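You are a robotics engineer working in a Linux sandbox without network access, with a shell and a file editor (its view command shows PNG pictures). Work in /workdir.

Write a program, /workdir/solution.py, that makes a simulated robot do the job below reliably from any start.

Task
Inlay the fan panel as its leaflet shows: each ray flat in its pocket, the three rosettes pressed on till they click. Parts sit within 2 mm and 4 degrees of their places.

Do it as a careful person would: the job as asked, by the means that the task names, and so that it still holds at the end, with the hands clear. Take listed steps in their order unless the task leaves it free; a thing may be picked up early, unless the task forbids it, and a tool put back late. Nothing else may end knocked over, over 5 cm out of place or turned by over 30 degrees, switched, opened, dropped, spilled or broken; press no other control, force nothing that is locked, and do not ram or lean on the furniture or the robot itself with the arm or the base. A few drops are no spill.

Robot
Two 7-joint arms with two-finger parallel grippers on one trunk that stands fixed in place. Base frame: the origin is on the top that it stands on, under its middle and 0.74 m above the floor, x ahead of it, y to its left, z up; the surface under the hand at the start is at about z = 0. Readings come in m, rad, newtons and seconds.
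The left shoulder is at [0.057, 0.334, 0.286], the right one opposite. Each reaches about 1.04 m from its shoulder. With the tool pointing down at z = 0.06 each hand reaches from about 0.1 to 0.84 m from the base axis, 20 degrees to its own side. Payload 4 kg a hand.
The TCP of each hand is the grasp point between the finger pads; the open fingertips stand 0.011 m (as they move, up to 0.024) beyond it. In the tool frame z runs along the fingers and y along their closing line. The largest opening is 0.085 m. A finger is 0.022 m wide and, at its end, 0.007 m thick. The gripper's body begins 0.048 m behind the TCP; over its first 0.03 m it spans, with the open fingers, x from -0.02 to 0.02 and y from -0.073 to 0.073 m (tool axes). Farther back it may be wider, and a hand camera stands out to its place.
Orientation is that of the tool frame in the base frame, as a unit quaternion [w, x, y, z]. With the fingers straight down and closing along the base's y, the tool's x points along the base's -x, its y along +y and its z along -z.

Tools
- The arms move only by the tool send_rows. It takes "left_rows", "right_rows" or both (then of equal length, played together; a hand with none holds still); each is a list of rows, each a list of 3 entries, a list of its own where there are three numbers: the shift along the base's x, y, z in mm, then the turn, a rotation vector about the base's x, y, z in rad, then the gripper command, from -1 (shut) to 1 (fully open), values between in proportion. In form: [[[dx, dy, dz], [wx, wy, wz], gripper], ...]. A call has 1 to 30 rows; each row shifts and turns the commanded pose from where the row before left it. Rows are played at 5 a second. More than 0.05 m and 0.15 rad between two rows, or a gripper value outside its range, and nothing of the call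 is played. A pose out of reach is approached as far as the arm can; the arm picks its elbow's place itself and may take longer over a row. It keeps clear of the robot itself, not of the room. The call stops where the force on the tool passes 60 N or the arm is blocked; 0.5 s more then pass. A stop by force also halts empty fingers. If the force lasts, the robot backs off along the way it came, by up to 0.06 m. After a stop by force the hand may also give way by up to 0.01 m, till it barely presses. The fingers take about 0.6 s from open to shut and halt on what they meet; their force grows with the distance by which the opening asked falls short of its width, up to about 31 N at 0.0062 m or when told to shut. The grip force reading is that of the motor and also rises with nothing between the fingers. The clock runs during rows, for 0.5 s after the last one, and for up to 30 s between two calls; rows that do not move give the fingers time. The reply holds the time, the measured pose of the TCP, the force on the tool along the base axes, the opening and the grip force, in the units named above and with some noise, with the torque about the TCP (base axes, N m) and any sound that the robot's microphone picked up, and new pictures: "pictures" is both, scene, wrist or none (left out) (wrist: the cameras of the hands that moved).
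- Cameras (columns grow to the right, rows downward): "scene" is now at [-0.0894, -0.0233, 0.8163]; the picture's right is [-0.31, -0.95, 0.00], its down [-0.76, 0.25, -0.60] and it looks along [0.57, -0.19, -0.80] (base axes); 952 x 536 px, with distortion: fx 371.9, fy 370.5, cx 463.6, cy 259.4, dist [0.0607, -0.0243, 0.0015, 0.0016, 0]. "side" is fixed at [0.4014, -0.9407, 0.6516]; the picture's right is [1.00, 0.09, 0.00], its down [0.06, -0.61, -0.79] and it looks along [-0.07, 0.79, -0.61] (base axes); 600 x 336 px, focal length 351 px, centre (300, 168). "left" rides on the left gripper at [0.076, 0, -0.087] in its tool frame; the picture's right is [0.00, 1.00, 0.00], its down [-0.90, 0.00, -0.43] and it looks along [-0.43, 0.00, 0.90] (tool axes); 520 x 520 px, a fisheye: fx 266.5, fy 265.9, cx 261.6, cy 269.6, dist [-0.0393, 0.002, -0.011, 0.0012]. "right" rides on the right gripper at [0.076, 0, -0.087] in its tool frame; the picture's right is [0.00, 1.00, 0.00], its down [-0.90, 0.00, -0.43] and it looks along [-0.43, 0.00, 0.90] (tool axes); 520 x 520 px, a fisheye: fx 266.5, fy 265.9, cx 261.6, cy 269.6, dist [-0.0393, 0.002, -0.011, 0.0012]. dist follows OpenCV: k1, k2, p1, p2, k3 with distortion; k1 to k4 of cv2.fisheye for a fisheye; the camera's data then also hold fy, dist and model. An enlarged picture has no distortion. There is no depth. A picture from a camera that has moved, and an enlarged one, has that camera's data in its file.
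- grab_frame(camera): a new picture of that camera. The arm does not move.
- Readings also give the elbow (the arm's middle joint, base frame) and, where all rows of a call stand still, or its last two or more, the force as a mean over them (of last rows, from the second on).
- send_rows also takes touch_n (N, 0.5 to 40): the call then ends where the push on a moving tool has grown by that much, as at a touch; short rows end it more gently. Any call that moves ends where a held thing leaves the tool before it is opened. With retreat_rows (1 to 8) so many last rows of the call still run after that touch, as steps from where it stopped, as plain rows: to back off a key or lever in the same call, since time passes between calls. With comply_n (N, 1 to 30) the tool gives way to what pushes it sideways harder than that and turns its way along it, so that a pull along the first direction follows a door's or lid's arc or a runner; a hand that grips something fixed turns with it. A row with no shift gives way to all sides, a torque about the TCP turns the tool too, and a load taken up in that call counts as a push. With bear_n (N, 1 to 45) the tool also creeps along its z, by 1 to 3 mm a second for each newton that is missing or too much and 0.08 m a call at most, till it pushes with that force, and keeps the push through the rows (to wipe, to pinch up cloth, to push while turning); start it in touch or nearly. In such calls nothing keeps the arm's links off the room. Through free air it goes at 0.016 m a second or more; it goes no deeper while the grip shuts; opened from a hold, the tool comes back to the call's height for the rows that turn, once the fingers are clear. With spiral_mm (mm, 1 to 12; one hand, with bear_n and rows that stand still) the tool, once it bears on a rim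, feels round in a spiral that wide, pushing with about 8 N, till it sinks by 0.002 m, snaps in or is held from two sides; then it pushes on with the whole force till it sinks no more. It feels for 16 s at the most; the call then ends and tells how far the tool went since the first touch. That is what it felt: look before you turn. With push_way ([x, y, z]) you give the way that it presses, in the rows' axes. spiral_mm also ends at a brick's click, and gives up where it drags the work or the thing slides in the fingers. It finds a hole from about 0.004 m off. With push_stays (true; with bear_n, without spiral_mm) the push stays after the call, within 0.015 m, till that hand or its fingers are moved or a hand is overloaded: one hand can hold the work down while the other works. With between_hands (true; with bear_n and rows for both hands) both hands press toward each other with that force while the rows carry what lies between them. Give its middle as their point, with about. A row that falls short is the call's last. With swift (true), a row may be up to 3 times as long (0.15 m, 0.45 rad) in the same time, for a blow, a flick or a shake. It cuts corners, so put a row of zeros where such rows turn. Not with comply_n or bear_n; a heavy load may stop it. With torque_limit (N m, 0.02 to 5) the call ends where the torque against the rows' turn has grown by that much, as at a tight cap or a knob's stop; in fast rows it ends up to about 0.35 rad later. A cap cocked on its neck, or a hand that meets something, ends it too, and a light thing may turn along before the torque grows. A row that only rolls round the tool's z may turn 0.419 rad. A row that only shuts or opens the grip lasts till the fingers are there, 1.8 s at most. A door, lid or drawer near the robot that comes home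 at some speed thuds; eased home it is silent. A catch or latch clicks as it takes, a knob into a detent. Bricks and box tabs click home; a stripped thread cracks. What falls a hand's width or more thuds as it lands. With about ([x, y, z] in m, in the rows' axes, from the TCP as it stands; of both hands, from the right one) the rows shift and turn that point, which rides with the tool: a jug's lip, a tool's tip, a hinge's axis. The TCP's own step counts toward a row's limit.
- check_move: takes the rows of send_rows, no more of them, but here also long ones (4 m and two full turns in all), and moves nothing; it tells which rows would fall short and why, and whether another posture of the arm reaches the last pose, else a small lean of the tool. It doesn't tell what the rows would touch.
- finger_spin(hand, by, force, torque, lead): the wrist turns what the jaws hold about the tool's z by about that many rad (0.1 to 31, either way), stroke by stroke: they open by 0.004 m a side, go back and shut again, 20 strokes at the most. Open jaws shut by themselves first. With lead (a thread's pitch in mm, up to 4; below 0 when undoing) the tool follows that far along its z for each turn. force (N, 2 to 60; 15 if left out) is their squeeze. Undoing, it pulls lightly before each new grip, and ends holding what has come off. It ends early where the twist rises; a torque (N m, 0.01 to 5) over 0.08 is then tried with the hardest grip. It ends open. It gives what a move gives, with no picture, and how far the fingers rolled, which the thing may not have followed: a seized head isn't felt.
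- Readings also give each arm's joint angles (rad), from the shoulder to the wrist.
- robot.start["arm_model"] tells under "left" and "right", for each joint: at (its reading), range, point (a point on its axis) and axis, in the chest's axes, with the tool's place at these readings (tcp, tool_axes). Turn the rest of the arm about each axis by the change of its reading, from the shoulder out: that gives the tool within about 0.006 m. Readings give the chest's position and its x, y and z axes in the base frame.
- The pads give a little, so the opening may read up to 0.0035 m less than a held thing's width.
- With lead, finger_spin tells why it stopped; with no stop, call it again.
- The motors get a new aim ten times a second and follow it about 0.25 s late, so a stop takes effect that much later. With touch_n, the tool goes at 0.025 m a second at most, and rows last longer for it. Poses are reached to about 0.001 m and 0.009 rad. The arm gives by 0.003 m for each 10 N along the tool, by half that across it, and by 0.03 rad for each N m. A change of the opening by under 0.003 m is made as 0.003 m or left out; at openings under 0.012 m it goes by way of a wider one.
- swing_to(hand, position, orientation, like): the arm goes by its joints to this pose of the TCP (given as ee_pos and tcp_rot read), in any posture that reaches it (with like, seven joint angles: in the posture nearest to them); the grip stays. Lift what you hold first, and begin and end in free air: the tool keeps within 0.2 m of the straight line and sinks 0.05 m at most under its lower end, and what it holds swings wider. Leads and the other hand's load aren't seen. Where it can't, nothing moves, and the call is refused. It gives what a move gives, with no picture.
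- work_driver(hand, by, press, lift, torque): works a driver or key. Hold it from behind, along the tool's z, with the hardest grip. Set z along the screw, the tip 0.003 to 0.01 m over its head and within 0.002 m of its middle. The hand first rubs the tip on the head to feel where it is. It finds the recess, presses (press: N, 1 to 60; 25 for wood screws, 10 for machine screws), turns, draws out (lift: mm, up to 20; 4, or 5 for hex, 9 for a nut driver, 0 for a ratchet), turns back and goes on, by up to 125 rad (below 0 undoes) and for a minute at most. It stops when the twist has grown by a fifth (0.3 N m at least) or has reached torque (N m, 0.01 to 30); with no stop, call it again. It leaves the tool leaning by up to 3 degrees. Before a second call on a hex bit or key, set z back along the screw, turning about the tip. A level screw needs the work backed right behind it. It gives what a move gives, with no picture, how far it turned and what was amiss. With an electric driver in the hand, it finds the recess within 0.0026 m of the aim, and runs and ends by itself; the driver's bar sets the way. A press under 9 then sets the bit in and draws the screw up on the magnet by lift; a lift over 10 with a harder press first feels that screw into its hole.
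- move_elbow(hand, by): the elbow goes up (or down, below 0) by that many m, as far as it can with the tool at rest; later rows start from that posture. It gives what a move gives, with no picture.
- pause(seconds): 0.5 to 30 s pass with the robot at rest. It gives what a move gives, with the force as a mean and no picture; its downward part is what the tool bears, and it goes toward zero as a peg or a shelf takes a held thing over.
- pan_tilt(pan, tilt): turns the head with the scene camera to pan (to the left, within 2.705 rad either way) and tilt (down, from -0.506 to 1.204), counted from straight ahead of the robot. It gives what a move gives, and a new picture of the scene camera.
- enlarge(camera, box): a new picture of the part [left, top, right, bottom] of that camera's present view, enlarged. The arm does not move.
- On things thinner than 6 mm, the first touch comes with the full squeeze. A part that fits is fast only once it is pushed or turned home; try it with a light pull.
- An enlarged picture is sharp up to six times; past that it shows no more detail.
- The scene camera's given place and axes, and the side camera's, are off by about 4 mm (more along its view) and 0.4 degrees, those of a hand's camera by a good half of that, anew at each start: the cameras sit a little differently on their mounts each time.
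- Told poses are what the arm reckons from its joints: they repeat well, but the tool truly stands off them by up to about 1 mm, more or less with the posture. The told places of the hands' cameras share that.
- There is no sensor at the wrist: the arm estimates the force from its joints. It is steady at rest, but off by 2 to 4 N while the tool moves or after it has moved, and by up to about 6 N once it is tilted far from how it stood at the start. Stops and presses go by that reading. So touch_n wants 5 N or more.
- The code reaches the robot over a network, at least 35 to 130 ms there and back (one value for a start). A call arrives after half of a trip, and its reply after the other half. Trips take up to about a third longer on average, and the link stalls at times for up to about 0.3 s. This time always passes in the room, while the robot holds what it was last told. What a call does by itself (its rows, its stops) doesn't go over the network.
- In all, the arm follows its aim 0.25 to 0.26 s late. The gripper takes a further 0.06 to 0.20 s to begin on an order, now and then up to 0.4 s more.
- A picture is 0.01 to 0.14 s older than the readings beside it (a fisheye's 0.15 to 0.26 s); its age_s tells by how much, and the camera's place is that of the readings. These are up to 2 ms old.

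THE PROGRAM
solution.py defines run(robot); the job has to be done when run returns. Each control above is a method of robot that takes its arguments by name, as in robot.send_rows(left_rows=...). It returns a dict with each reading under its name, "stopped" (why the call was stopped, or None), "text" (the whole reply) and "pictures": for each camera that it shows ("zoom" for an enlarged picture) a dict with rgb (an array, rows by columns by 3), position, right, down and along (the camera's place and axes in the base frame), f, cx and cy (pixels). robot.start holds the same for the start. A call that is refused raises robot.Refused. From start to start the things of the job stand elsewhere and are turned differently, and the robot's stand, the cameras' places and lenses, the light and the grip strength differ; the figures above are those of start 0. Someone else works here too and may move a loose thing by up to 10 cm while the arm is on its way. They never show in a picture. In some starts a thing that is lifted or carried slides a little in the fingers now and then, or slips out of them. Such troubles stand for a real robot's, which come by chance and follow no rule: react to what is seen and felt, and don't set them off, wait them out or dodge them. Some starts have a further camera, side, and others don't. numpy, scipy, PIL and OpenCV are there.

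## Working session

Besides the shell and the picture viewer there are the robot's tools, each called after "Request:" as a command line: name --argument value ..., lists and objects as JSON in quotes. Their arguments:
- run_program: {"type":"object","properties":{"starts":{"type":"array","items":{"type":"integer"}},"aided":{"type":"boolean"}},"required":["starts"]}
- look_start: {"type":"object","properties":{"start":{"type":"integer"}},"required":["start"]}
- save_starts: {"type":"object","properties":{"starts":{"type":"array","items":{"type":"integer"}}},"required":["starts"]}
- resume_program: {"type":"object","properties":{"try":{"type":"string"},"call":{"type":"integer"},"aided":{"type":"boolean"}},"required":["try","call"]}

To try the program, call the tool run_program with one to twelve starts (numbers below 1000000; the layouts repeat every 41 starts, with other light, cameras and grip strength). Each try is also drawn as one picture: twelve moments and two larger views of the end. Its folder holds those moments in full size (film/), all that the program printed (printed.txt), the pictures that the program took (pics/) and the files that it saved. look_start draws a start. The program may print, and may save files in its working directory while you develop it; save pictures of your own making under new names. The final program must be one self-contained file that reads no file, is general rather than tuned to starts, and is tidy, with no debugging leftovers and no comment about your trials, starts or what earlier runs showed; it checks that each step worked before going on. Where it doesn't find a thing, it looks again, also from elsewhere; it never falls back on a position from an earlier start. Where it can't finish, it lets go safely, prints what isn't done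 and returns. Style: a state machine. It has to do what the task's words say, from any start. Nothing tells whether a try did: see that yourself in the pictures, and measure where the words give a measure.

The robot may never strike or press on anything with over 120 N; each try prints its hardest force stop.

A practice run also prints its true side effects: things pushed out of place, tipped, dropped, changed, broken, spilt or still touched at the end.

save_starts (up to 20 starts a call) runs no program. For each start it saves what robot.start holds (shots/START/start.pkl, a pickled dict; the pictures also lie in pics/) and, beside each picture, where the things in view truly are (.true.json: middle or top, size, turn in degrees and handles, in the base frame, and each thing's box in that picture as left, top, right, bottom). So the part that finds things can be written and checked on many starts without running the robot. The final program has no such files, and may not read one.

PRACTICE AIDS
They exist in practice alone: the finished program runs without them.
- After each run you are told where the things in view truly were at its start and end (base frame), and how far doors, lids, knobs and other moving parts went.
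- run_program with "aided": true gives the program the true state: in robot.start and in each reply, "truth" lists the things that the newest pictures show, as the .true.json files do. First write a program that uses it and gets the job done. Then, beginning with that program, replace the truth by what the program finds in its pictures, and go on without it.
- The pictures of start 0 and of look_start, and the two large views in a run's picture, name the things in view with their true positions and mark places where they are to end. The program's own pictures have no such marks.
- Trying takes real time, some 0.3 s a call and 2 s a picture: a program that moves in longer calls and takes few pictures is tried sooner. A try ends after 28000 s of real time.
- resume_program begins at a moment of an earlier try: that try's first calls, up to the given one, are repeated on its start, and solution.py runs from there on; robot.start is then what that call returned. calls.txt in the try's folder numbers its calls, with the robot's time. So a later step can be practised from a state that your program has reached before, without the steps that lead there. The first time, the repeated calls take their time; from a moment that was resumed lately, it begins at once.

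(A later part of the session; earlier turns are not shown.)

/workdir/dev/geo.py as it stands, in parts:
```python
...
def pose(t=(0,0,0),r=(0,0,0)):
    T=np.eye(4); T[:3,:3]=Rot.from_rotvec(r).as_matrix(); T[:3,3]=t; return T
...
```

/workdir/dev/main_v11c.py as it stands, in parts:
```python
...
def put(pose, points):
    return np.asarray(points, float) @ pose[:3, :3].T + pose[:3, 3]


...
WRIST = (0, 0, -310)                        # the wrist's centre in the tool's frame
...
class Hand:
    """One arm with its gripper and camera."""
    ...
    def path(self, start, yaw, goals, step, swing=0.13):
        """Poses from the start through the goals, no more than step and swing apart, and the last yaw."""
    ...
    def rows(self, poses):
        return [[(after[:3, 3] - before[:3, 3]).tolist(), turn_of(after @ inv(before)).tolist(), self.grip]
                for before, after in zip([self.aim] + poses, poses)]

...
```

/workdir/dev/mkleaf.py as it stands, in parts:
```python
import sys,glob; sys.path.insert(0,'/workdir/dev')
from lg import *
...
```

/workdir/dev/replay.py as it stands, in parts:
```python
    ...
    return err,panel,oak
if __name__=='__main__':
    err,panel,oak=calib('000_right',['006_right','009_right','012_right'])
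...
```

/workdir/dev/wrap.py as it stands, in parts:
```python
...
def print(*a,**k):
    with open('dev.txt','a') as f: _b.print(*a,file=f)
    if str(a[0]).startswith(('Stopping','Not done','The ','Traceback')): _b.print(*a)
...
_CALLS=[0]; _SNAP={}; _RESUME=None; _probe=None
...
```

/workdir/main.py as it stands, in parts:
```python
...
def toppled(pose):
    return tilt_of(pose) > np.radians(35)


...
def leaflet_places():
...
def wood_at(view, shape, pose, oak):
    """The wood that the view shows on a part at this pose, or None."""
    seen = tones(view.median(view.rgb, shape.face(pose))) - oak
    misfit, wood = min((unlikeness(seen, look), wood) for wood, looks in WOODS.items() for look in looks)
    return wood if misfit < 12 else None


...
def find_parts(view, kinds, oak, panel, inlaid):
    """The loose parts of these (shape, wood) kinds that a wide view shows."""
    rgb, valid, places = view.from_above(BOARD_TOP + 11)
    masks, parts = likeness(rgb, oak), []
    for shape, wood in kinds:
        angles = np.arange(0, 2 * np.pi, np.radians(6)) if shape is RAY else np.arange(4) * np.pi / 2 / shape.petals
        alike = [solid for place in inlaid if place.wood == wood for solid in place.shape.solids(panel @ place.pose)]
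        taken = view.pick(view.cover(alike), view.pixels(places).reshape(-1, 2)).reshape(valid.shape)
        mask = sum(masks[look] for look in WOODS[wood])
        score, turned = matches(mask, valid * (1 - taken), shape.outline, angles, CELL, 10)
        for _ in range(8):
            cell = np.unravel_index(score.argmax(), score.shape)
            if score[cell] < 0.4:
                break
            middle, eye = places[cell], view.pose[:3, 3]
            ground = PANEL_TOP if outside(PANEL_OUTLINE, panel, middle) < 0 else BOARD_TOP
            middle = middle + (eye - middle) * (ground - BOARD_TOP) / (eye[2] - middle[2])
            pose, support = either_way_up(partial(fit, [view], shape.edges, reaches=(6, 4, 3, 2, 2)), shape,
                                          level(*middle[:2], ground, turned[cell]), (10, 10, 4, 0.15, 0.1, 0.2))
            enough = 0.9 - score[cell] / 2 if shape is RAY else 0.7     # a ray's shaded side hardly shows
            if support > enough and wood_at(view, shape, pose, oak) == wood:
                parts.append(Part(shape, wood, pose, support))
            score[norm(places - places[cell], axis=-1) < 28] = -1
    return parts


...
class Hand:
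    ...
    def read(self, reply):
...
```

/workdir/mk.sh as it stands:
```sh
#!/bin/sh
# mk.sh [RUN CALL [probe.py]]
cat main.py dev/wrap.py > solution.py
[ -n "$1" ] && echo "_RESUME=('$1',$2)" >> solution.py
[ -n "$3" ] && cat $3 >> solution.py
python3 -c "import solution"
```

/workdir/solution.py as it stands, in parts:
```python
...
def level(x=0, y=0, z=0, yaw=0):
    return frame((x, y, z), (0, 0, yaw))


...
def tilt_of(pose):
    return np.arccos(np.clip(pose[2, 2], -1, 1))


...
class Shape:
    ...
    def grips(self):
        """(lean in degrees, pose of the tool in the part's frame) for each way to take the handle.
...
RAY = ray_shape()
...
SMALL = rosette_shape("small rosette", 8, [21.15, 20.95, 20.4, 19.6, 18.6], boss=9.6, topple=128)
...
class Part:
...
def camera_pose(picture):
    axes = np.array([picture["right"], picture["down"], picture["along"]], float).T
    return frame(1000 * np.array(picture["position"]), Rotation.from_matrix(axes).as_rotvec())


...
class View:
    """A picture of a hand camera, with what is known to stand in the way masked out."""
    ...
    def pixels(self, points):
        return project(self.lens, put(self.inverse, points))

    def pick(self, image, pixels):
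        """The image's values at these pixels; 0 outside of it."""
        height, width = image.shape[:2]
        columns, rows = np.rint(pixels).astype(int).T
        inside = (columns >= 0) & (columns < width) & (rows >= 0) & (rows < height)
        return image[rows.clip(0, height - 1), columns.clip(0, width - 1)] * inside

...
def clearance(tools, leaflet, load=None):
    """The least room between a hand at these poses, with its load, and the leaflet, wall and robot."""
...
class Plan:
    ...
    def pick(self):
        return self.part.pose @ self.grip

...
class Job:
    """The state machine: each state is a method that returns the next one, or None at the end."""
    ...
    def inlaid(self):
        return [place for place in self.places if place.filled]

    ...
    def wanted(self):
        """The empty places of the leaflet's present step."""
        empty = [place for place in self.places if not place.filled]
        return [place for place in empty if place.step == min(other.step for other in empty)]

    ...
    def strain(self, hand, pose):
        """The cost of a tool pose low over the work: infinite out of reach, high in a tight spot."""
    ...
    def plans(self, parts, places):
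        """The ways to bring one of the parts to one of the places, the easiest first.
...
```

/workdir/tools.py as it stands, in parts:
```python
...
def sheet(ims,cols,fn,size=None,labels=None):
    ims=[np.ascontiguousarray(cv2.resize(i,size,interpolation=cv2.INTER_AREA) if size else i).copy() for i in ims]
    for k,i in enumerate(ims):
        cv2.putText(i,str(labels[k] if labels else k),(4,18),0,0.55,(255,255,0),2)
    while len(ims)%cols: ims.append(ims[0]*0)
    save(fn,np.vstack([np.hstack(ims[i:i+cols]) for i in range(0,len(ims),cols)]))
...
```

View /workdir/runs/063_start243/film.png

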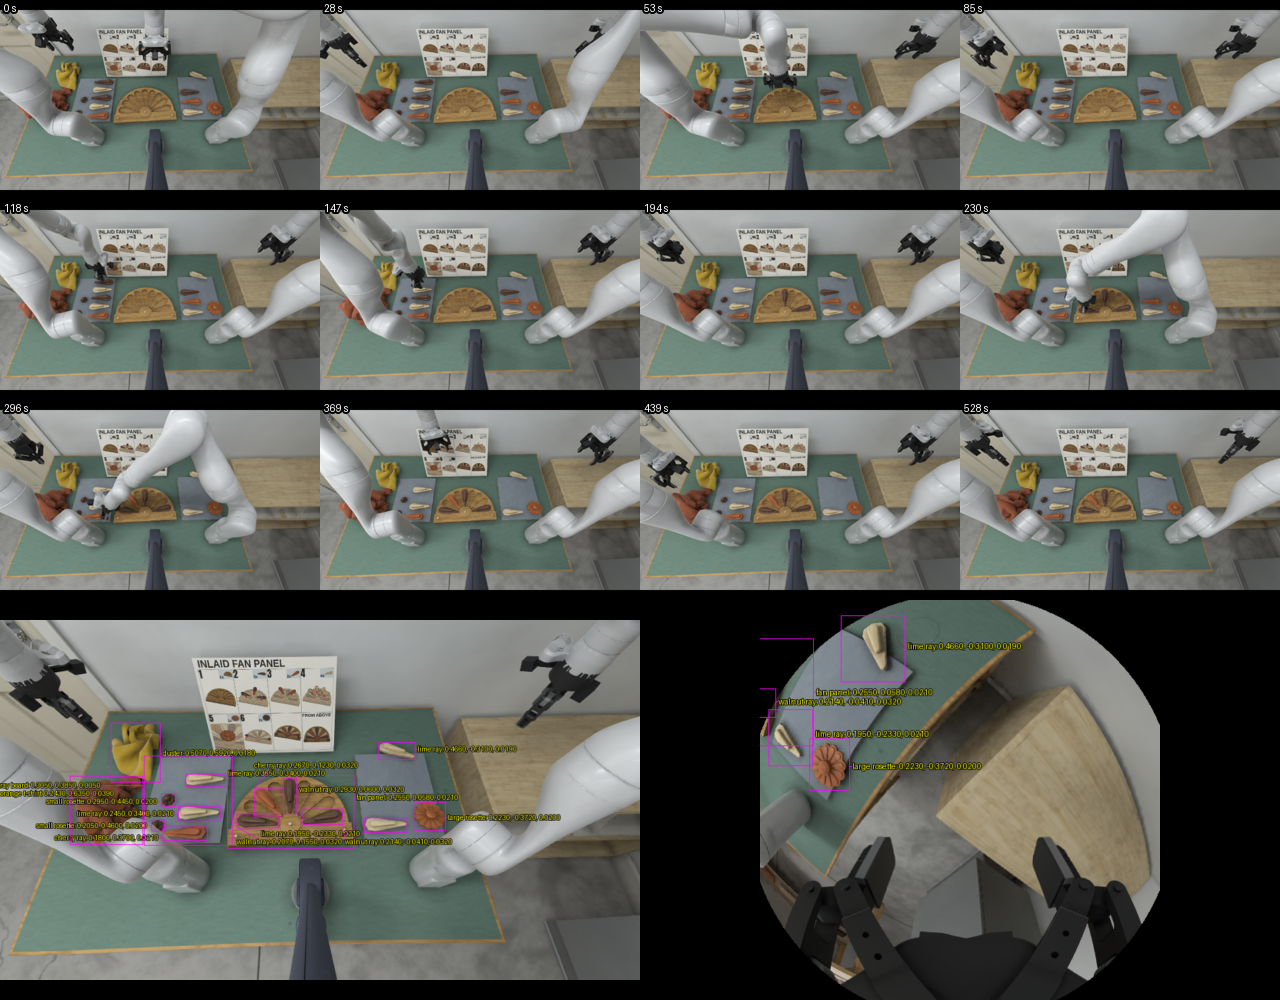

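```bash
cd /workdir; cat dev/wrap.py; cut -c1-110 runs/063_start243/calls.txt | sed -n '125,215p' | awk '{printf "%s | ", $0} NR%3==0{print ""}' | cut -c1-260; ls runs/063_start243/pics | tail -50 | tr '\n' ' '
```

```text
# ---- development only
import pickle as _pk, time as _tm, traceback as _tb
_LOG=[]; _STATE=['']
import builtins as _b
def print(*a,**k):
    with open('dev.txt','a') as f: _b.print(*a,file=f)
    if str(a[0]).startswith(('Stopping','Not done','The ','Traceback')): _b.print(*a)
def _draw(view,edges,pose,label):
    im=view.rgb.copy(); im[view.clear==0]=(im[view.clear==0]*0.8).astype(np.uint8)+np.array([0,0,40],np.uint8)
    if pose is not None:
        s=edges(view,pose); at=view.pixels(put(pose,s['point'] if s.dtype.names else s)); ok=view.pick(view.clear,at)>0
        for u,v in at[ok]: cv2.circle(im,(int(u*8),int(v*8)),6,(0,255,0),-1,cv2.LINE_AA,3)
    cv2.putText(im,label,(5,20),0,0.6,(255,255,0),2)
    return im
def _note(kind,view,edges,guess,pose,support):
    n=len(_LOG); cv2.imwrite(f'fit_{n:03d}_{_STATE[0]}.jpg',_draw(view,edges,pose,f'{n} {_STATE[0]} {kind} {support:.2f}')[...,::-1],[1,88])
    lens={k:v for k,v in view.lens.items() if k!='rgb'}
    _LOG.append(dict(kind=kind,state=_STATE[0],png=cv2.imencode('.png',view.rgb)[1],clear=cv2.imencode('.png',view.clear)[1],lens=lens,cam=view.pose,guess=guess,pose=pose,support=support,hand=view._hand))
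    return n
_vi=View.__init__
def _vinit(s,picture,hand):
    _vi(s,picture,hand); s._hand=dict(name=hand.name,pose=hand.pose.copy(),opening=hand.opening,error=hand.camera_error,oak=hand.oak,truth=hand.reply.get('truth'))
View.__init__=_vinit
def _six(p): return np.r_[p[:3,3],np.degrees(turn_of(p))].round(1).tolist()
_fp=fit_part
def fit_part(views,shape,guess,spread):
    pose,sup=_fp(views,shape,guess,spread); view=views[-1]
    tr=[t for t in view._hand['truth'] or [] if shape.name in t['name'] and norm(1000*np.array(t['centre'])-put(pose,(0,0,11.5)))<15]
    if tr: print('        truth-est',(1000*np.array(tr[0]['centre'])-put(pose,(0,0,11.5))).round(1),'yaw',tr[0]['yaw'],'tilt',tr[0]['tilt'])
    n=_note(shape.name,view,shape.edges,guess,pose,sup)
    print(f'    #{n} {shape.name} sup {sup:.2f} moved',_six(inv(guess)@pose),'at',pose[:3,3].round(1),'yaw %.1f tilt %.1f'%(np.degrees(yaw_of(pose)),np.degrees(tilt_of(pose))),'w %.1f'%view._hand['opening'])
    return pose,sup
_fl=fit_panel
_quiet=[False]
def fit_panel(view,guess,inlaid=(),*a,**k):
    pose,sup=_fl(view,guess,inlaid,*a,**k)
    if _quiet[0]: return pose,sup
    n=_note('panel',view,partial(panel_edges,inlaid=inlaid),guess,pose,sup); _LOG[-1]['inlaid']=[p.name for p in inlaid]
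    print(f'    #{n} panel sup {sup:.2f}',_six(pose))
    return pose,sup
_fnd=find_panel
def find_panel(view,inlaid):
    _quiet[0]=True; pose=_fnd(view,inlaid); _quiet[0]=False
    n=_note('findpanel',view,partial(panel_edges,inlaid=inlaid),None,pose,0); print(f'    #{n} find panel',None if pose is None else _six(pose))
    return pose
_mv=Hand.move
def _move(s,*goals,**k):
    ok=_mv(s,*goals,**k)
    if not ok or _STATE[0] in('lay_in','press_on','press_flat'): print('      move',ok,(s.pose-goals[-1])[:3,3].round(1),np.degrees(turn_of(s.pose@inv(goals[-1]))).round(1), '' if ok else ('to',goals[-1][:3,3].round(),s.reply[s.name+'_joint angles']))
    return ok
Hand.move=_move
_fps=find_parts
def find_parts(view,kinds,oak,*a):
    parts=_fps(view,kinds,oak,*a)
    n=_note('wide',view,lambda v,p:np.vstack([np.zeros((1,3))]+[put(q.pose,q.shape.edges(v,q.pose)['point']) for q in parts]),None,np.eye(4),0)
    print(f'    #{n} parts',[(q.wood[0]+q.shape.name[0],*q.pose[:2,3].round().astype(int).tolist(),round(float(q.support),2)) for q in parts])
    return parts
_wa=wood_at
def wood_at(view,shape,pose,oak):
    w=_wa(view,shape,pose,oak)
    if view.lens.get('model')!='fisheye':
        spots=np.vstack([layers((shape.outline*share,10)) for share in (0.2,0.35,0.5,0.65,0.8)]); px=view.pixels(put(pose,spots))
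        c,r=np.rint(px[view.pick(view.clear,px)>0]).astype(int).T
        if len(c): print('      tone',w,(tones(np.median(view.rgb[r,c],0))-oak).round(2))
    return w
_ff=fan_fits
def fan_fits(view,guess,inlaid,*o):
    q=_quiet[0]; _quiet[0]=True; fits=_ff(view,guess,inlaid,*o); _quiet[0]=q
    if not q: n=_note('panel',view,partial(panel_edges,inlaid=inlaid),guess,*fits[0]); _LOG[-1]['inlaid']=[]
    print('      fan',_six(fits[0][0]),[round(float(f[1]),2) for f in fits[:3]]); return fits
_am=amiss
def amiss(view,place,panel,oak):
    seen=tones(view.median(view.rgb,place.shape.face(panel@place.pose)))-oak; a=_am(view,place,panel,oak)
    print('      amiss',a,place.name,'%.1f'%(unlikeness(seen,place.wood)-min(unlikeness(seen,o) for o in (*WOODS,'oak','shaded oak') if o!=place.wood))); return a
_cal=calibrate
def calibrate(s):
    e,p,m=_cal(s); print('    calib',np.r_[e[:3,3],np.degrees(turn_of(e))].round(2),_six(p),round(m,2)); return e,p,m
_send=Hand.send
def _snd(s,rows,**k):
    ok=_send(s,rows,**k); r=s.reply
    if not ok or k or r.get('heard') or 'out of reach' in r['text']: print('    send',s.name[0],k,'->',r['stopped'] and r['stopped'][:110],s.pose[:3,3].round(1),'F',np.round(r[s.name+'_wrist_force'],1),{a:b for a,b in r.items() if 'sound' in a or 'heard' in a})
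    if 'out of reach' in r['text'] or 'spiral_mm' in k: print('     ',[x for x in r['text'].split(chr(10)) if not x.startswith(('left_','right_','chest','head','t:','truth'))])
    return ok
Hand.send=_snd
def _wrap(name):
    f=getattr(Job,name)
    def g(s,*a,**k):
        _STATE[0]=name; p=s.plan
        if _CALLS[0] not in _SNAP:
            buf=_io.BytesIO(); _P(buf).dump({k:v for k,v in s.__dict__.items() if not callable(v)}); _SNAP[_CALLS[0]]=(name,buf.getvalue())
        print(f'[{max(h.reply["t"] for h in s.hands):.0f} c{_CALLS[0]}] {name}',(f'{p.hand.name} {p.place.name} cost {p.cost:.0f} from {p.part.pose[:3,3].round()} lean {np.degrees(norm(Hand.split(p.pick)[0])):.0f}' if name=='approach' else f'leaflet {s.leaflet}' if name=='survey' else ''),flush=True)
        return f(s,*a,**k)
    g.__name__=name; setattr(Job,name,g)
import inspect as _in
_src=None
for _n in list(Job.__dict__)[list(Job.__dict__).index('find_panel'):]:
    if callable(Job.__dict__[_n]) and not _n.startswith('_') and _n!='lower': _wrap(_n)
import io as _io
_CALLS=[0]; _SNAP={}; _RESUME=None; _probe=None
class _Counted:
    def __init__(s,robot): s._r=robot; s.start=robot.start; s.Refused=robot.Refused
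    def __getattr__(s,name):
        f=getattr(s._r,name)
        def g(**k):
            r=f(**k); _CALLS[0]+=1; return r
        return g
class _P(_pk.Pickler):
    def persistent_id(s,o):
        if isinstance(o,Shape): return ('shape',o.name)
        if isinstance(o,View): return ('view',0)
        if isinstance(o,_Counted): return ('robot',0)
        if isinstance(o,type) and o in (Hand,Part,Place,Plan): return ('class',o.__name__)
        if isinstance(o,np.ndarray) and o.ndim==3: return ('img',o.shape)
class _U(_pk.Unpickler):
    def persistent_load(s,p):
        return {'shape':lambda n:{x.name:x for x in (RAY,LARGE,SMALL)}[n],'robot':lambda n:s.robot,'view':lambda n:None,'class':lambda n:globals()[n],'img':lambda n:np.zeros(n,np.uint8)}[p[0]](p[1])
def run(robot):
    robot=_Counted(robot)
    try:
        if _RESUME:
            name,data=_pk.load(open(f'/workdir/runs/{_RESUME[0]}/snaps.pkl','rb'))[_RESUME[1]]; _CALLS[0]=_RESUME[1]
            u=_U(_io.BytesIO(data)); u.robot=robot; job=Job.__new__(Job); job.__dict__.update(u.load()); job.robot=robot; job.find_panel=getattr(job,name)
        else: job=Job(robot)
        if _probe: _probe(job)
        else: job.run()
        print('PANEL',_six(job.panel))
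    except Exception: print(_tb.format_exc())
    finally: _pk.dump(_LOG,open('log.pkl','wb')); _pk.dump(_SNAP,open('snaps.pkl','wb'))
125 262.3 s send_rows | 126 263.9 s send_rows | 127 265.2 s send_rows | 
128 266.5 s send_rows | 129 267.5 s send_rows | 130 269.1 s send_rows | 
131 270.1 s send_rows | 132 273.9 s send_rows | 133 277.1 s swing_to | 
134 277.2 s check_move | 135 280.7 s send_rows | 136 284.1 s send_rows | 
137 284.1 s enlarge | 138 285.9 s send_rows | 139 285.9 s enlarge | 
140 296.1 s check_move | 141 296.1 s check_move | 142 296.2 s check_move | 
143 296.2 s check_move | 144 297.8 s send_rows | 145 302.6 s send_rows | 
146 302.6 s grab_frame | 147 306.8 s send_rows | 148 306.9 s grab_frame | 
149 311.3 s send_rows | 150 312.2 s swing_to | 151 314.1 s send_rows | 
152 319.7 s send_rows | 153 319.7 s grab_frame | 154 324.8 s send_rows | 
155 324.9 s grab_frame | 156 330.1 s send_rows | 157 331.6 s swing_to | 
158 331.7 s check_move | 159 331.7 s check_move | 160 331.8 s check_move | 
161 331.9 s check_move | 162 331.9 s check_move | 163 331.9 s check_move | 
164 332.0 s check_move | 165 332.1 s check_move | 166 332.1 s check_move | 
167 332.1 s check_move | 168 332.2 s check_move | 169 332.2 s check_move | 
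170 332.3 s check_move | 171 332.4 s check_move | 172 332.4 s check_move | 
173 332.4 s check_move | 174 332.5 s check_move | 175 332.6 s check_move | 
176 333.7 s send_rows | 177 338.0 s send_rows | 178 338.0 s grab_frame | 
179 341.4 s send_rows | 180 341.4 s grab_frame | 181 345.7 s send_rows | 
182 345.8 s grab_frame | 183 348.8 s send_rows | 184 348.9 s grab_frame | 
185 352.9 s send_rows | 186 353.0 s grab_frame | 187 358.6 s send_rows | 
188 360.1 s swing_to | 189 361.3 s send_rows | 190 364.6 s send_rows | 
191 364.7 s grab_frame | 192 368.7 s send_rows | 193 368.7 s grab_frame | 
194 373.7 s send_rows | 195 373.7 s grab_frame | 196 378.4 s send_rows | 
197 378.4 s grab_frame | 198 384.6 s send_rows | 199 384.7 s grab_frame | 
200 390.6 s send_rows | 201 391.4 s swing_to | 202 391.5 s check_move | 
203 391.5 s check_move | 204 391.6 s check_move | 205 391.6 s check_move | 
206 391.7 s check_move | 207 391.7 s check_move | 208 391.8 s check_move | 
209 391.8 s check_move | 210 391.9 s check_move | 211 391.9 s check_move | 
212 392.0 s check_move | 213 392.0 s check_move | 214 392.1 s check_move | 
215 392.1 s check_move | 
230_left.json 230_left.png 232_left.json 232_left.png 256_right.json 256_right.png 258_right.json 258_right.png 260_right.json 260_right.png 262_right.json 262_right.png 265_right.json 265_right.png 270_left.json 270_left.png 272_left.json 272_left.png 274_left.json 274_left.png 277_left.json 277_left.png 279_left.json 279_left.png 302_right.json 302_right.png 304_right.json 304_right.png 307_right.json 307_right.png 309_right.json 309_right.png 311_right.json 311_right.png 316_left.json 316_left.png 319_left.json 319_left.png 321_left.json 321_left.png 323_left.json 323_left.png 325_left.json 325_left.png 328_zoom.json 328_zoom.png 331_zoom.json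 331_zoom.png 333_left.json 333_left.png 
```

```bash
cd /workdir && cat >> dev/wrap.py <<'EOF'
_cf=Hand.can_follow
def _can(s,goals):
    ok=_cf(s,goals)
    if not ok and _WHY[0]>0:
        _WHY[0]-=1
        try: text=s.robot._r.check_move(**{f"{s.name}_rows": s.rows(s.path(s.aim,s.yaw,goals,400,0.8)[0])})["text"]; _CALLS[0]+=1
        except Exception as e: text=str(e)
        print('    refused',s.name,len(goals),goals[-1][:3,3].round(),'wrist',put(goals[-1],WRIST).round(),text[:330].replace(chr(10),' '))
    return ok
_WHY=[60]
Hand.can_follow=_can
EOF
./mk.sh && echo built
```

```text
built
```

Request:
run_program --starts '[243,247]' --aided true

```text
start 243: the program ran to its end; ended at 617 s after 379 calls; force stops 0; side effects: none; picture: runs/064_start243/film.png
truly, at the start (base frame, m): fan panel middle [0.255, 0.058, 0.021], turned -88.0 degrees; walnut ray middle [0.305, 0.34, 0.021], turned -90.0 degrees; lime ray middle [0.195, -0.233, 0.021], turned 90.0 degrees; cherry ray middle [0.185, 0.34, 0.021], turned -90.0 degrees; lime ray middle [0.365, 0.34, 0.021], turned 90.0 degrees; walnut ray middle [0.335, -0.233, 0.021], turned 90.0 degrees; lime ray middle [0.466, -0.31, 0.02], turned 61.0 degrees; cherry ray middle [0.265, -0.233, 0.021], turned -90.0 degrees; lime ray middle [0.245, 0.34, 0.021], turned 90.0 degrees; walnut ray middle [0.425, 0.34, 0.021], turned -90.0 degrees; large rosette middle [0.223, -0.372, 0.02], turned 70.0 degrees; small rosette middle [0.205, 0.46, 0.02], turned -90.0 degrees; small rosette middle [0.295, 0.445, 0.02], turned -10.0 degrees; fan panel leaflet middle [0.573, 0.119, 0.133], turned -90.0 degrees; duster middle [0.507, 0.592, 0.018], its own corners [[0.566, 0.649,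 0.003], [0.608, 0.572, 0.007], [0.37, 0.54, 0.001], [0.537, 0.665, 0.009]], 31% lying open; ray board middle [0.305, 0.385, 0.005], turned -90.0 degrees
truly, at the end (base frame, m): fan panel middle [0.255, 0.059, 0.021], turned -88.0 degrees; walnut ray middle [0.293, 0.06, 0.032], turned 2.0 degrees; lime ray middle [0.24, 0.145, 0.032], turned 62.0 degrees; cherry ray middle [0.272, -0.005, 0.032], turned -38.0 degrees; lime ray middle [0.288, 0.025, 0.032], turned -18.0 degrees; walnut ray middle [0.207, 0.155, 0.032], turned 82.0 degrees; lime ray middle [0.246, -0.028, 0.032], turned -58.0 degrees; cherry ray middle [0.267, 0.123, 0.032], turned 42.0 degrees; lime ray middle [0.286, 0.094, 0.032], turned 22.0 degrees; walnut ray middle [0.214, -0.041, 0.032], turned -78.0 degrees; large rosette middle [0.193, 0.056, 0.043], turned 63.0 degrees; small rosette middle [0.161, 0.213, 0.039], turned -134.0 degrees; small rosette middle [0.172, -0.103, 0.039], turned 2.0 degrees; duster middle [0.507, 0.592, 0.018], its own corners [[0.566, 0.649, 0.003], [0.608, 0.572, 0.007], [0.37, 0.54, 0.001], [0.537, 0.665, 0.009]], 31% lying open; orange t-shirt middle [0.241, 0.627, 0.043], its own corners (two of the hem, then the upper outer ends) [[0.25, 0.533, 0.004], [0.224, 0.637, 0.002], [0.369, 0.547, 0.011], [0.175, 0.562, 0.001]], the middle of its top edge [0.274, 0.737, 0.004], 12% lying open; ray board middle [0.305, 0.385, 0.005], turned -90.0 degrees
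The fan panel is inlaid.

start 247: the program ran to its end; ended at 673 s after 422 calls; force stops 0; side effects: none; picture: runs/064_start247/film.png
truly, at the start (base frame, m): fan panel middle [0.29, -0.149, 0.021], turned -84.0 degrees; walnut ray middle [0.305, 0.14, 0.021], turned -90.0 degrees; lime ray middle [0.195, -0.433, 0.021], turned 90.0 degrees; cherry ray middle [0.185, 0.14, 0.021], turned -90.0 degrees; lime ray middle [0.365, 0.14, 0.021], turned 90.0 degrees; walnut ray middle [0.48, -0.519, 0.015], turned 91.0 degrees; lime ray middle [0.394, -0.482, 0.021], turned 85.0 degrees; cherry ray middle [0.265, -0.433, 0.021], turned -90.0 degrees; lime ray middle [0.245, 0.14, 0.021], turned 90.0 degrees; walnut ray middle [0.425, 0.14, 0.021], turned -90.0 degrees; large rosette middle [0.27, -0.609, 0.02], turned -94.0 degrees; small rosette middle [0.223, 0.25, 0.02], turned 134.0 degrees; small rosette middle [0.295, 0.26, 0.02], turned -90.0 degrees; fan panel leaflet middle [0.574, -0.156, 0.133], turned -90.0 degrees; ray board middle [0.305, 0.185, 0.005], turned -90.0 degrees; duster middle [0.507, 0.392, 0.018], its own corners [[0.566, 0.449, 0.003], [0.609, 0.372, 0.007], [0.37, 0.34, 0.001], [0.538, 0.465, 0.009]], 31% lying open
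truly, at the end (base frame, m): fan panel middle [0.29, -0.149, 0.021], turned -84.0 degrees; walnut ray middle [0.329, -0.145, 0.032], turned 6.0 degrees; lime ray middle [0.287, -0.236, 0.032], turned -54.0 degrees; cherry ray middle [0.312, -0.211, 0.032], turned -34.0 degrees; lime ray middle [0.32, -0.112, 0.032], turned 26.0 degrees; walnut ray middle [0.237, -0.056, 0.032], turned 85.0 degrees; lime ray middle [0.326, -0.18, 0.032], turned -14.0 degrees; cherry ray middle [0.299, -0.084, 0.032], turned 46.0 degrees; lime ray middle [0.271, -0.064, 0.032], turned 66.0 degrees; walnut ray middle [0.257, -0.251, 0.032], turned -74.0 degrees; large rosette middle [0.229, -0.155, 0.043], turned -84.0 degrees; small rosette middle [0.218, -0.315, 0.039], turned -174.0 degrees; small rosette middle [0.187, 0.0, 0.039], turned -85.0 degrees; rosette board middle [0.305, -0.485, 0.005], turned -90.0 degrees; orange t-shirt middle [0.241, 0.427, 0.043], its own corners (two of the hem, then the upper outer ends) [[0.25, 0.333, 0.004], [0.224, 0.437, 0.002], [0.369, 0.347, 0.011], [0.175, 0.362, 0.001]], the middle of its top edge [0.274, 0.537, 0.004], 12% lying open; duster middle [0.507, 0.392, 0.018], its own corners [[0.566, 0.449, 0.003], [0.609, 0.372, 0.007], [0.37, 0.34, 0.001], [0.538, 0.465, 0.009]], 31% lying open
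truly, parts that move: door lever turns from 0 (shut) to 40 (open) degrees: -0 at the start, -0 to -0 on the way, -0 at the end
The fan panel is inlaid.
```

```bash
cd /workdir && grep -E '^\[.*approach|refused' runs/064_start243/dev.txt | cut -c1-420 | head -24; grep -E '^\[.*(approach|lost|survey)|refused' runs/064_start247/dev.txt | cut -c1-330 | tail -8; awk '$4!="check_move"' runs/063_start247/calls.txt | grep -E 'grab|enlarge' | tail -45 | awk '{printf "%s:%s ",$1,substr($4,1,1)}'; echo; ls runs/063_start247/pics/*.png | tail -42 | xargs -n1 basename | tr '\n' ' '
```

```text
[101 c33] approach left walnut ray in pocket 1 cost 21 from [425. 340.   9.] lean 0
[141 c57] approach left walnut ray in pocket 5 cost 16 from [305. 339.   8.] lean 0
[194 c83] approach right walnut ray in pocket 9 cost 10 from [ 335. -233.    7.] lean 5
[235 c110] approach left cherry ray in pocket 7 cost 55 from [ 265. -232.    7.] lean 0
[270 c135] approach right cherry ray in pocket 3 cost 35 from [184. 339.   6.] lean 32
[309 c163] approach left lime ray in pocket 4 cost 50 from [364. 340.   6.] lean 0
[344 c189] approach right lime ray in pocket 2 cost 47 from [ 465. -311.    7.] lean 9
[400 c218] approach left lime ray in pocket 8 cost 41 from [ 194. -231.    5.] lean 10
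[433 c244] approach left lime ray in pocket 8 cost 28 from [240. 144.  20.] lean 0
[462 c267] approach left lime ray in pocket 6 cost 29 from [245. 339.   7.] lean 26
[500 c295] approach right large rosette cost 24 from [ 222. -372.    6.] lean 15
[541 c325] approach left right small rosette cost 33 from [296. 445.   4.] lean 0
[575 c353] approach left left small rosette cost 25 from [204. 460.   4.] lean 15
    refused right 9 [ 280. -224.   69.] wrist [168. -69. 313.] right hand would fall short: row 9, 10, 11, 12, 13, 14 (row 9: joint 4 at its end (1 is at the shoulder); short by 0.011 m and 0.175 rad; another posture of the arm reaches the last pose)
    refused right 10 [ 279. -222.   68.] wrist [152. -48. 291.] right hand would fall short: row 10, 11, 12, 13, 14, 15, 16 (row 10: joint 4 at its end (1 is at the shoulder); short by 0.021 m and 0.349 rad; another posture of the arm reaches the last pose)
[443 c281] survey leaflet [ 471.61 -154.49    0.  ]
[493 c308] approach right lime ray in pocket 2 cost 6 from [ 540. -748.   10.] lean 2
[510 c315] approach right lime ray in pocket 2 cost 43 from [ 196. -432.    6.] lean 32
[548 c341] approach right large rosette cost 0 from [ 270. -605.    7.] lean 11
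[598 c369] approach left left small rosette cost 26 from [295. 261.   5.] lean 0
[634 c397] approach right right small rosette cost 26 from [222. 251.   5.] lean 20
307:e 312:e 314:e 315:g 317:e 318:g 329:g 330:e 335:e 340:e 343:g 348:g 350:g 355:g 357:g 360:g 362:g 364:g 366:g 368:g 373:g 375:g 377:g 379:g 381:g 384:g 386:g 388:g 390:g 392:g 397:g 399:g 401:g 403:g 405:g 408:g 410:g 412:g 414:g 416:g 421:g 423:g 425:g 427:g 429:g 
357_left.png 359_zoom.png 360_left.png 371_left.png 372_zoom.png 378_zoom.png 383_zoom.png 386_right.png 391_right.png 393_right.png 399_left.png 401_left.png 404_left.png 406_left.png 408_left.png 410_left.png 412_left.png 417_right.png 419_right.png 421_right.png 424_right.png 426_right.png 429_right.png 431_right.png 433_right.png 435_right.png 437_right.png 442_left.png 444_left.png 447_left.png 449_left.png 451_left.png 454_left.png 456_left.png 458_left.png 460_left.png 462_left.png 467_right.png 469_right.png 472_right.png 474_right.png 476_right.png 
```

View /workdir/runs/063_start247/film.png

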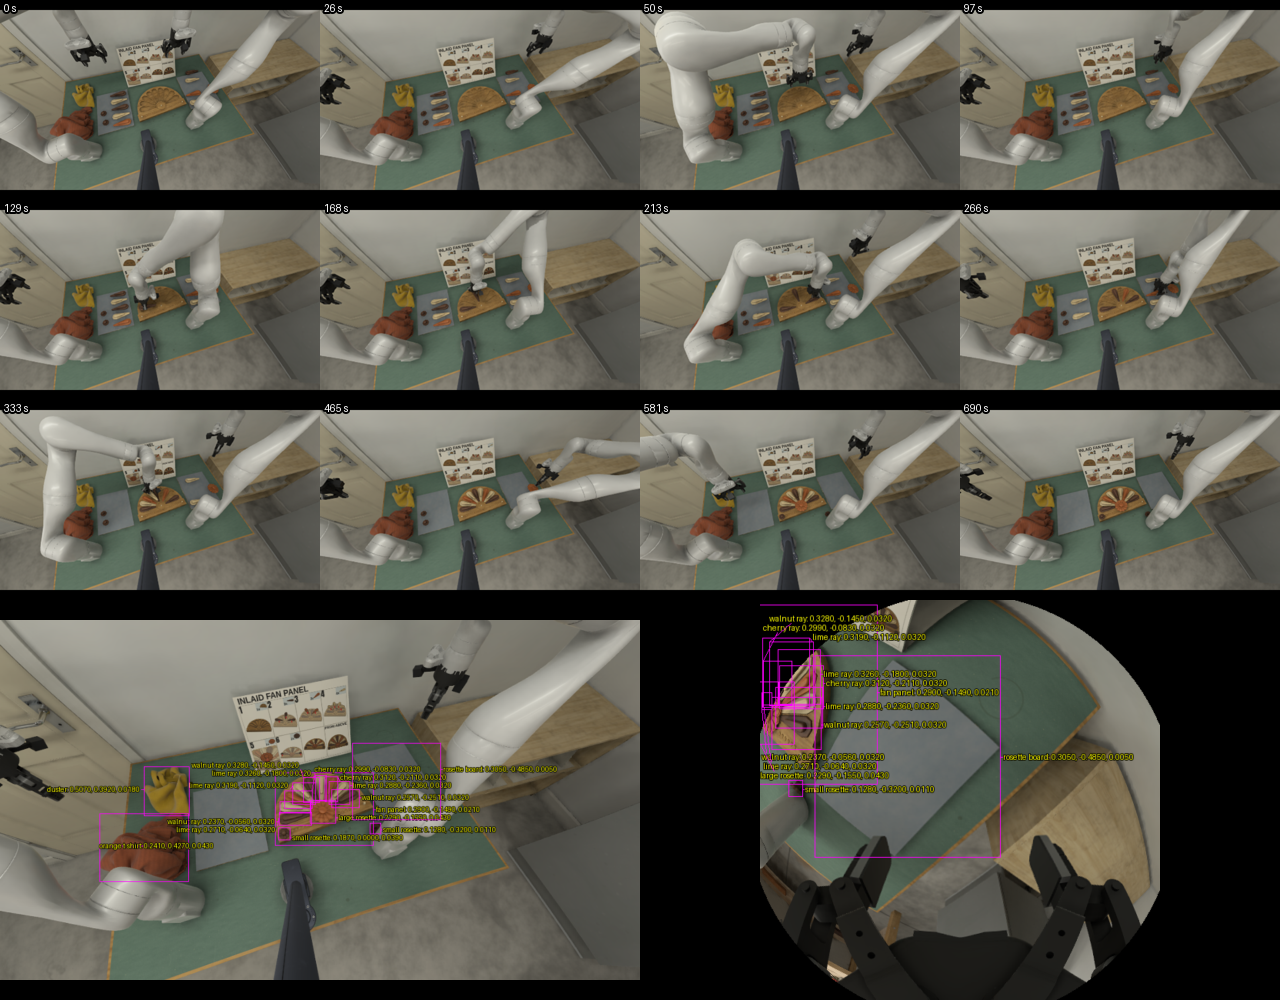

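```bash
cd /workdir && sed -n '331,372p' runs/063_start247/calls.txt | awk '{printf "%s %s %s | ",$1,$2,$4}'; echo; grep -c check_move <(sed -n '343,440p' runs/063_start247/calls.txt); python3 - <<'EOF'
import cv2,numpy as np
from tools import *
fs=['383_zoom','386_right','391_right','393_right','419_right','424_right']
ims=[cv2.imread(f'runs/063_start247/pics/{f}.png')[...,::-1] for f in fs]
sheet(ims,3,'v.png',(440,440),fs)
EOF
```

```text
331 540.3 send_rows | 332 542.7 swing_to | 333 542.8 check_move | 334 548.8 send_rows | 335 548.8 enlarge | 336 549.3 check_move | 337 550.5 send_rows | 338 552.0 send_rows | 339 553.6 send_rows | 340 553.7 enlarge | 341 560.2 send_rows | 342 562.0 send_rows | 343 562.1 grab_frame | 344 565.3 send_rows | 345 568.9 swing_to | 346 570.0 send_rows | 347 571.6 send_rows | 348 571.7 grab_frame | 349 573.5 send_rows | 350 573.6 grab_frame | 351 575.0 send_rows | 352 575.8 swing_to | 353 577.5 send_rows | 354 580.7 send_rows | 355 580.7 grab_frame | 356 582.8 send_rows | 357 582.8 grab_frame | 358 584.1 send_rows | 359 586.9 send_rows | 360 586.9 grab_frame | 361 588.8 send_rows | 362 588.9 grab_frame | 363 591.5 send_rows | 364 591.6 grab_frame | 365 593.6 send_rows | 366 593.7 grab_frame | 367 596.3 send_rows | 368 596.4 grab_frame | 369 600.0 send_rows | 370 601.4 swing_to | 371 602.5 send_rows | 372 605.5 send_rows | 
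0
```

View /workdir/v.png

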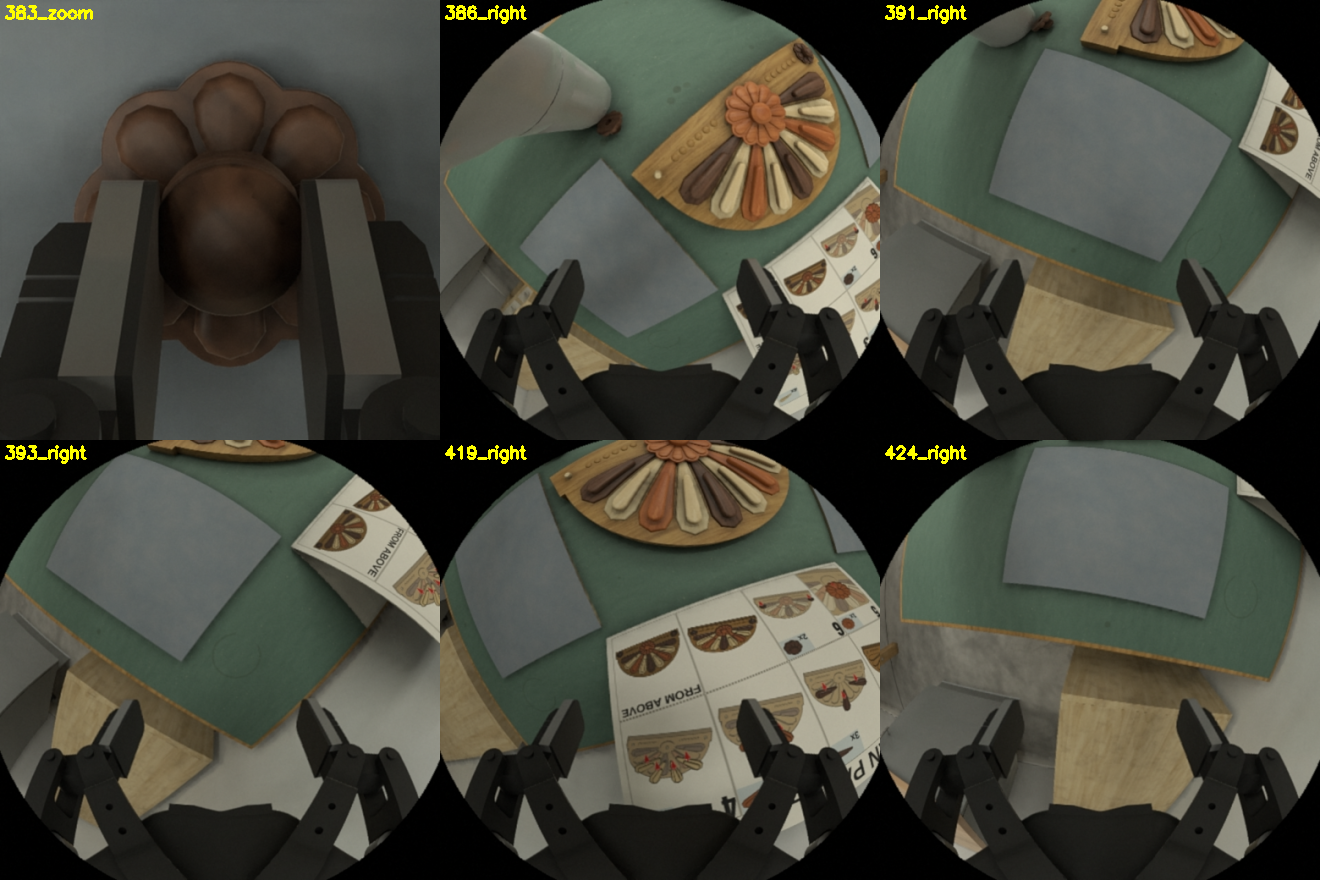

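```bash
cd /workdir && export OMP_NUM_THREADS=1 OPENBLAS_NUM_THREADS=1 && cat > dev/t_col2.py <<'EOF'
import sys,json,pickle,io; sys.path.insert(0,'/workdir')
import solution as S
from solution import *
from solution import _U
from builtins import print
def load(run,which):
    snaps=pickle.load(open(f'runs/{run}/snaps.pkl','rb')); k=max(c for c in snaps if c<=which)
    u=_U(io.BytesIO(snaps[k][1])); u.robot=None; job=Job.__new__(Job); job.__dict__.update(u.load()); return job
if __name__=='__main__':
    job=load('064_start247',397); hand=job.hands[0]
    for n in ('386','391','417','421','426','429','431','433','435','437','467','469','472','474','476'):
        pic=json.load(open(f'runs/063_start247/pics/{n}_right.json')); pic['rgb']=cv2.imread(f'runs/063_start247/pics/{n}_right.png')[...,::-1]
        hand.pose=camera_pose(pic)@inv(hand.mount); hand.opening=85
        v=View(pic,hand); px=v.pixels(np.array([(128,-320,10.)]))
        parts=S._fps(v,[(SMALL,'walnut')],hand.oak,job.panel,job.inlaid())
        print(n,hand.pose[:3,3].round(),px.round(),v.pick(v.clear,px),[(p.pose[:3,3].round(),round(p.support,2),round(np.degrees(tilt_of(p.pose)))) for p in parts])
    part=Part(SMALL,'walnut',level(128,-320,0,np.radians(-125)))
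    print([(round(p.cost),p.hand.name) for p in job.plans([part],job.wanted())][:5])
    print(sorted((round(job.strain(h,part.pose@g)),l,h.name,round(clearance([part.pose@g],None))) for h in job.hands for l,g in SMALL.grips() if job.strain(h,part.pose@g)<200)[:12])
    job=load('064_start243',135); part=Part(RAY,'cherry',level(180,370,9,-np.pi/2))
    print([(round(p.cost),p.hand.name,put(p.pick,WRIST).round().tolist()) for p in job.plans([part],job.wanted())])
EOF
python3 dev/t_col2.py; rm -f dev.txt
```

```text
386 [ 227. -319.  240.] [[205. 149.]] [1] []
391 [ 305. -515.  239.] [[196.  28.]] [0] []
417 [ 340. -209.  241.] [[128.  91.]] [1] []
421 [ 485. -596.  240.] [[151. -11.]] [0] []
426 [ 257. -404.  240.] [[225.  90.]] [1] [(array([ 122., -321.,   27.]), np.float64(0.72), 131)]
429 [ 335. -215.  240.] [[ 98. 234.]] [1] []
431 [ 475. -286.  240.] [[ 43. 168.]] [1] []
433 [ 484. -571.  240.] [[104.  11.]] [0] []
435 [ 464. -576.  241.] [[109.  11.]] [0] []
437 [ 254. -405.  240.] [[185. 111.]] [1] [(array([ 121., -320.,   24.]), np.float64(0.74), 132)]
467 [ 325. -214.  240.] [[226. 347.]] [1] []
469 [ 465. -285.  240.] [[150. 365.]] [0] []
472 [ 474. -594.  240.] [[ 28. 267.]] [1] []
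474 [ 295. -634.  240.] [[ 40. 174.]] [1] []
476 [ 244. -403.  240.] [[153. 234.]] [1] []
[(68, 'left'), (69, 'left'), (71, 'left'), (72, 'left'), (76, 'left')]
[(16, 44, 'left', 4), (18, 44, 'left', 8), (29, 38, 'left', -4), (29, 44, 'right', 4), (29, 44, 'right', 5), (31, 38, 'left', -1), (35, 44, 'right', 8), (40, 38, 'right', -4), (40, 38, 'right', -3), (48, -26, 'left', -9), (48, 38, 'right', -1), (49, 32, 'left', -14)]
[(55, 'right', [180.0, 352.0, 356.0]), (57, 'right', [180.0, 146.0, 291.0]), (59, 'right', [180.0, 323.0, 355.0]), (61, 'right', [180.0, 120.0, 269.0]), (61, 'right', [180.0, 175.0, 311.0]), (66, 'right', [180.0, 294.0, 352.0]), (67, 'right', [180.0, 206.0, 327.0]), (72, 'right', [180.0, 266.0, 347.0]), (73, 'right', [180.0, 238.0, 339.0]), (74, 'right', [180.0, 352.0, 356.0]), (81, 'right', [180.0, 323.0, 355.0]), (90, 'right', [180.0, 294.0, 352.0]), (97, 'right', [180.0, 206.0, 327.0]), (98, 'right', [180.0, 266.0, 347.0]), (101, 'right', [180.0, 238.0, 339.0])]
```

```bash
cd /workdir && export OMP_NUM_THREADS=1 OPENBLAS_NUM_THREADS=1 && cat > dev/t_doubt.py <<'EOF'
import sys,json,pickle,glob,types; sys.path.insert(0,'/workdir'); sys.path.insert(0,'/workdir/dev')
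src=open('main.py').read().replace("if support > enough and wood_at(view, shape, pose, oak) == wood:\n                parts.append(Part(shape, wood, pose, support))","if support > 0.3 and wood_at(view, shape, pose, oak) == wood:\n                parts.append(Part(shape, wood, pose, support,(float(score[cell]),support>enough)))")
M=types.ModuleType('M'); sys.modules['M']=M; exec(src,M.__dict__)
from t_col2 import load
import numpy as np,cv2,collections
def show(p): return f"{p.wood[0]}{p.shape.name[0]}({p.pose[0,3]:.0f},{p.pose[1,3]:.0f}) s{p.support:.2f} c{p.missed[0]:.2f} t{np.degrees(M.tilt_of(p.pose)):.0f}{'*' if p.missed[1] else ''}"
if sys.argv[1]=='r':
    job=load('064_start247',397); hand=job.hands[0]
    inl=[p for p in M.leaflet_places() if p.name!='right small rosette']
    for n in ('386','417','426','429','431','437','467','472','474','476'):
        pic=json.load(open(f'runs/063_start247/pics/{n}_right.json')); pic['rgb']=cv2.imread(f'runs/063_start247/pics/{n}_right.png')[...,::-1]
        hand.pose=M.camera_pose(pic)@M.inv(hand.mount); hand.opening=85
        print(n,[show(p) for p in M.find_parts(M.View(pic,hand),[(M.SMALL,'walnut')],hand.oak,job.panel,inl)])
else:
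  for run in sys.argv[1:]:
    log=pickle.load(open(f'runs/{run}/log.pkl','rb')); job=load(run,40); print(run)
    for e in [e for e in log if e['kind']=='wide'][:4]:
        h=types.SimpleNamespace(camera_error=e['hand']['error'],pose=e['hand']['pose'],opening=e['hand']['opening'])
        v=M.View(dict(e['lens'],rgb=cv2.imdecode(e['png'],1)),h)
        ps=M.find_parts(v,{(p.shape,p.wood):0 for p in M.leaflet_places()},e['hand']['oak'],job.panel,[])
        print('  sure',sum(p.support>=.75 and not M.toppled(p.pose) for p in ps),[show(p) for p in ps if p.support>.4 and (p.support<.75 or M.toppled(p.pose))])
EOF
(python3 dev/t_doubt.py r; python3 dev/t_doubt.py 064_start243) > tmp/a.txt & python3 dev/t_doubt.py 064_start247 061_start162 > tmp/b.txt; wait; cat tmp/a.txt tmp/b.txt | tr -d "'"
```

```text
386 [ws(120,-320) s0.69 c0.52 t133]
417 [ws(125,-322) s0.52 c0.42 t0]
426 [ws(122,-321) s0.72 c0.49 t131*]
429 []
431 []
437 [ws(121,-320) s0.74 c0.46 t132*]
467 []
472 []
474 []
476 []
064_start243
  sure 7 [lr(518,313) s0.46 c0.48 t0, lr(243,337) s0.51 c0.47 t35, cr(531,271) s0.56 c0.52 t2, cr(578,232) s0.55 c0.50 t0, cr(343,593) s0.51 c0.50 t134, cr(216,546) s0.45 c0.48 t0, cr(541,220) s0.53 c0.43 t0, cl(339,577) s0.48 c0.49 t27, ws(305,297) s0.44 c0.70 t0, ws(425,297) s0.54 c0.69 t0]
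  sure 6 [lr(364,336) s0.44 c0.47 t0, lr(241,369) s0.42 c0.47 t9, cr(226,547) s0.43 c0.46 t0, ws(305,299) s0.51 c0.69 t4, ws(425,298) s0.42 c0.68 t0]
  sure 6 [lr(477,-284) s0.41 c0.52 t5, lr(192,-235) s0.54 c0.44 t43, lr(495,-36) s0.46 c0.42 t2, ws(335,-192) s0.47 c0.65 t0]
  sure 4 [lr(493,-32) s0.44 c0.47 t129, lr(496,-2) s0.47 c0.42 t119, ws(336,-192) s0.43 c0.55 t0]
064_start247
  sure 6 [wr(418,108) s0.41 c0.50 t38, lr(368,141) s0.68 c0.89 t0*, lr(247,140) s0.45 c0.47 t43, lr(527,15) s0.45 c0.43 t0, cr(571,-54) s0.60 c0.49 t3, cr(532,-10) s0.64 c0.48 t5, cr(213,349) s0.45 c0.45 t3, cr(373,366) s0.59 c0.41 t31, ws(305,100) s0.43 c0.65 t0, ws(414,108) s0.59 c0.64 t130]
  sure 5 [lr(246,140) s0.75 c0.79 t4*, lr(492,-15) s0.47 c0.50 t2, lr(243,194) s0.43 c0.47 t8, lr(489,7) s0.48 c0.46 t5, lr(537,10) s0.48 c0.45 t54, cr(355,390) s0.41 c0.50 t140, cr(549,-53) s0.54 c0.42 t129, ws(425,100) s0.43 c0.69 t0, ws(305,100) s0.48 c0.67 t0]
  sure 5 [wr(473,-463) s0.42 c0.42 t0, cr(295,-587) s0.42 c0.41 t3, ws(478,-478) s0.51 c0.65 t5, ws(480,-522) s0.47 c0.47 t129]
  sure 4 [lr(396,-495) s0.52 c0.45 t0, ws(478,-477) s0.47 c0.69 t0]
061_start162
  sure 6 [wr(483,346) s0.51 c0.42 t3, wr(484,287) s0.62 c0.41 t141, lr(417,289) s0.66 c0.86 t0*, cr(265,497) s0.42 c0.45 t0, cr(402,550) s0.42 c0.42 t0, ws(355,248) s0.50 c0.69 t5, ws(484,308) s0.44 c0.49 t3]
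  sure 7 [wr(492,383) s0.46 c0.42 t0, lr(297,288) s0.72 c0.86 t3*, lr(545,174) s0.53 c0.50 t52, lr(298,270) s0.49 c0.47 t9, cr(271,496) s0.49 c0.47 t4, cr(611,112) s0.49 c0.46 t4, cr(215,533) s0.44 c0.44 t4, ws(354,248) s0.44 c0.68 t0, ws(489,358) s0.43 c0.68 t0]
  sure 5 [lr(242,-286) s0.59 c0.45 t36, lr(511,-358) s0.45 c0.42 t0, cr(316,-282) s0.69 c0.41 t48, ws(384,-241) s0.50 c0.68 t0]
  sure 4 [wr(380,-286) s0.76 c0.41 t40*, lr(247,-290) s0.76 c0.72 t49*, lr(245,-298) s0.70 c0.43 t6*, ws(383,-242) s0.44 c0.57 t0]
```

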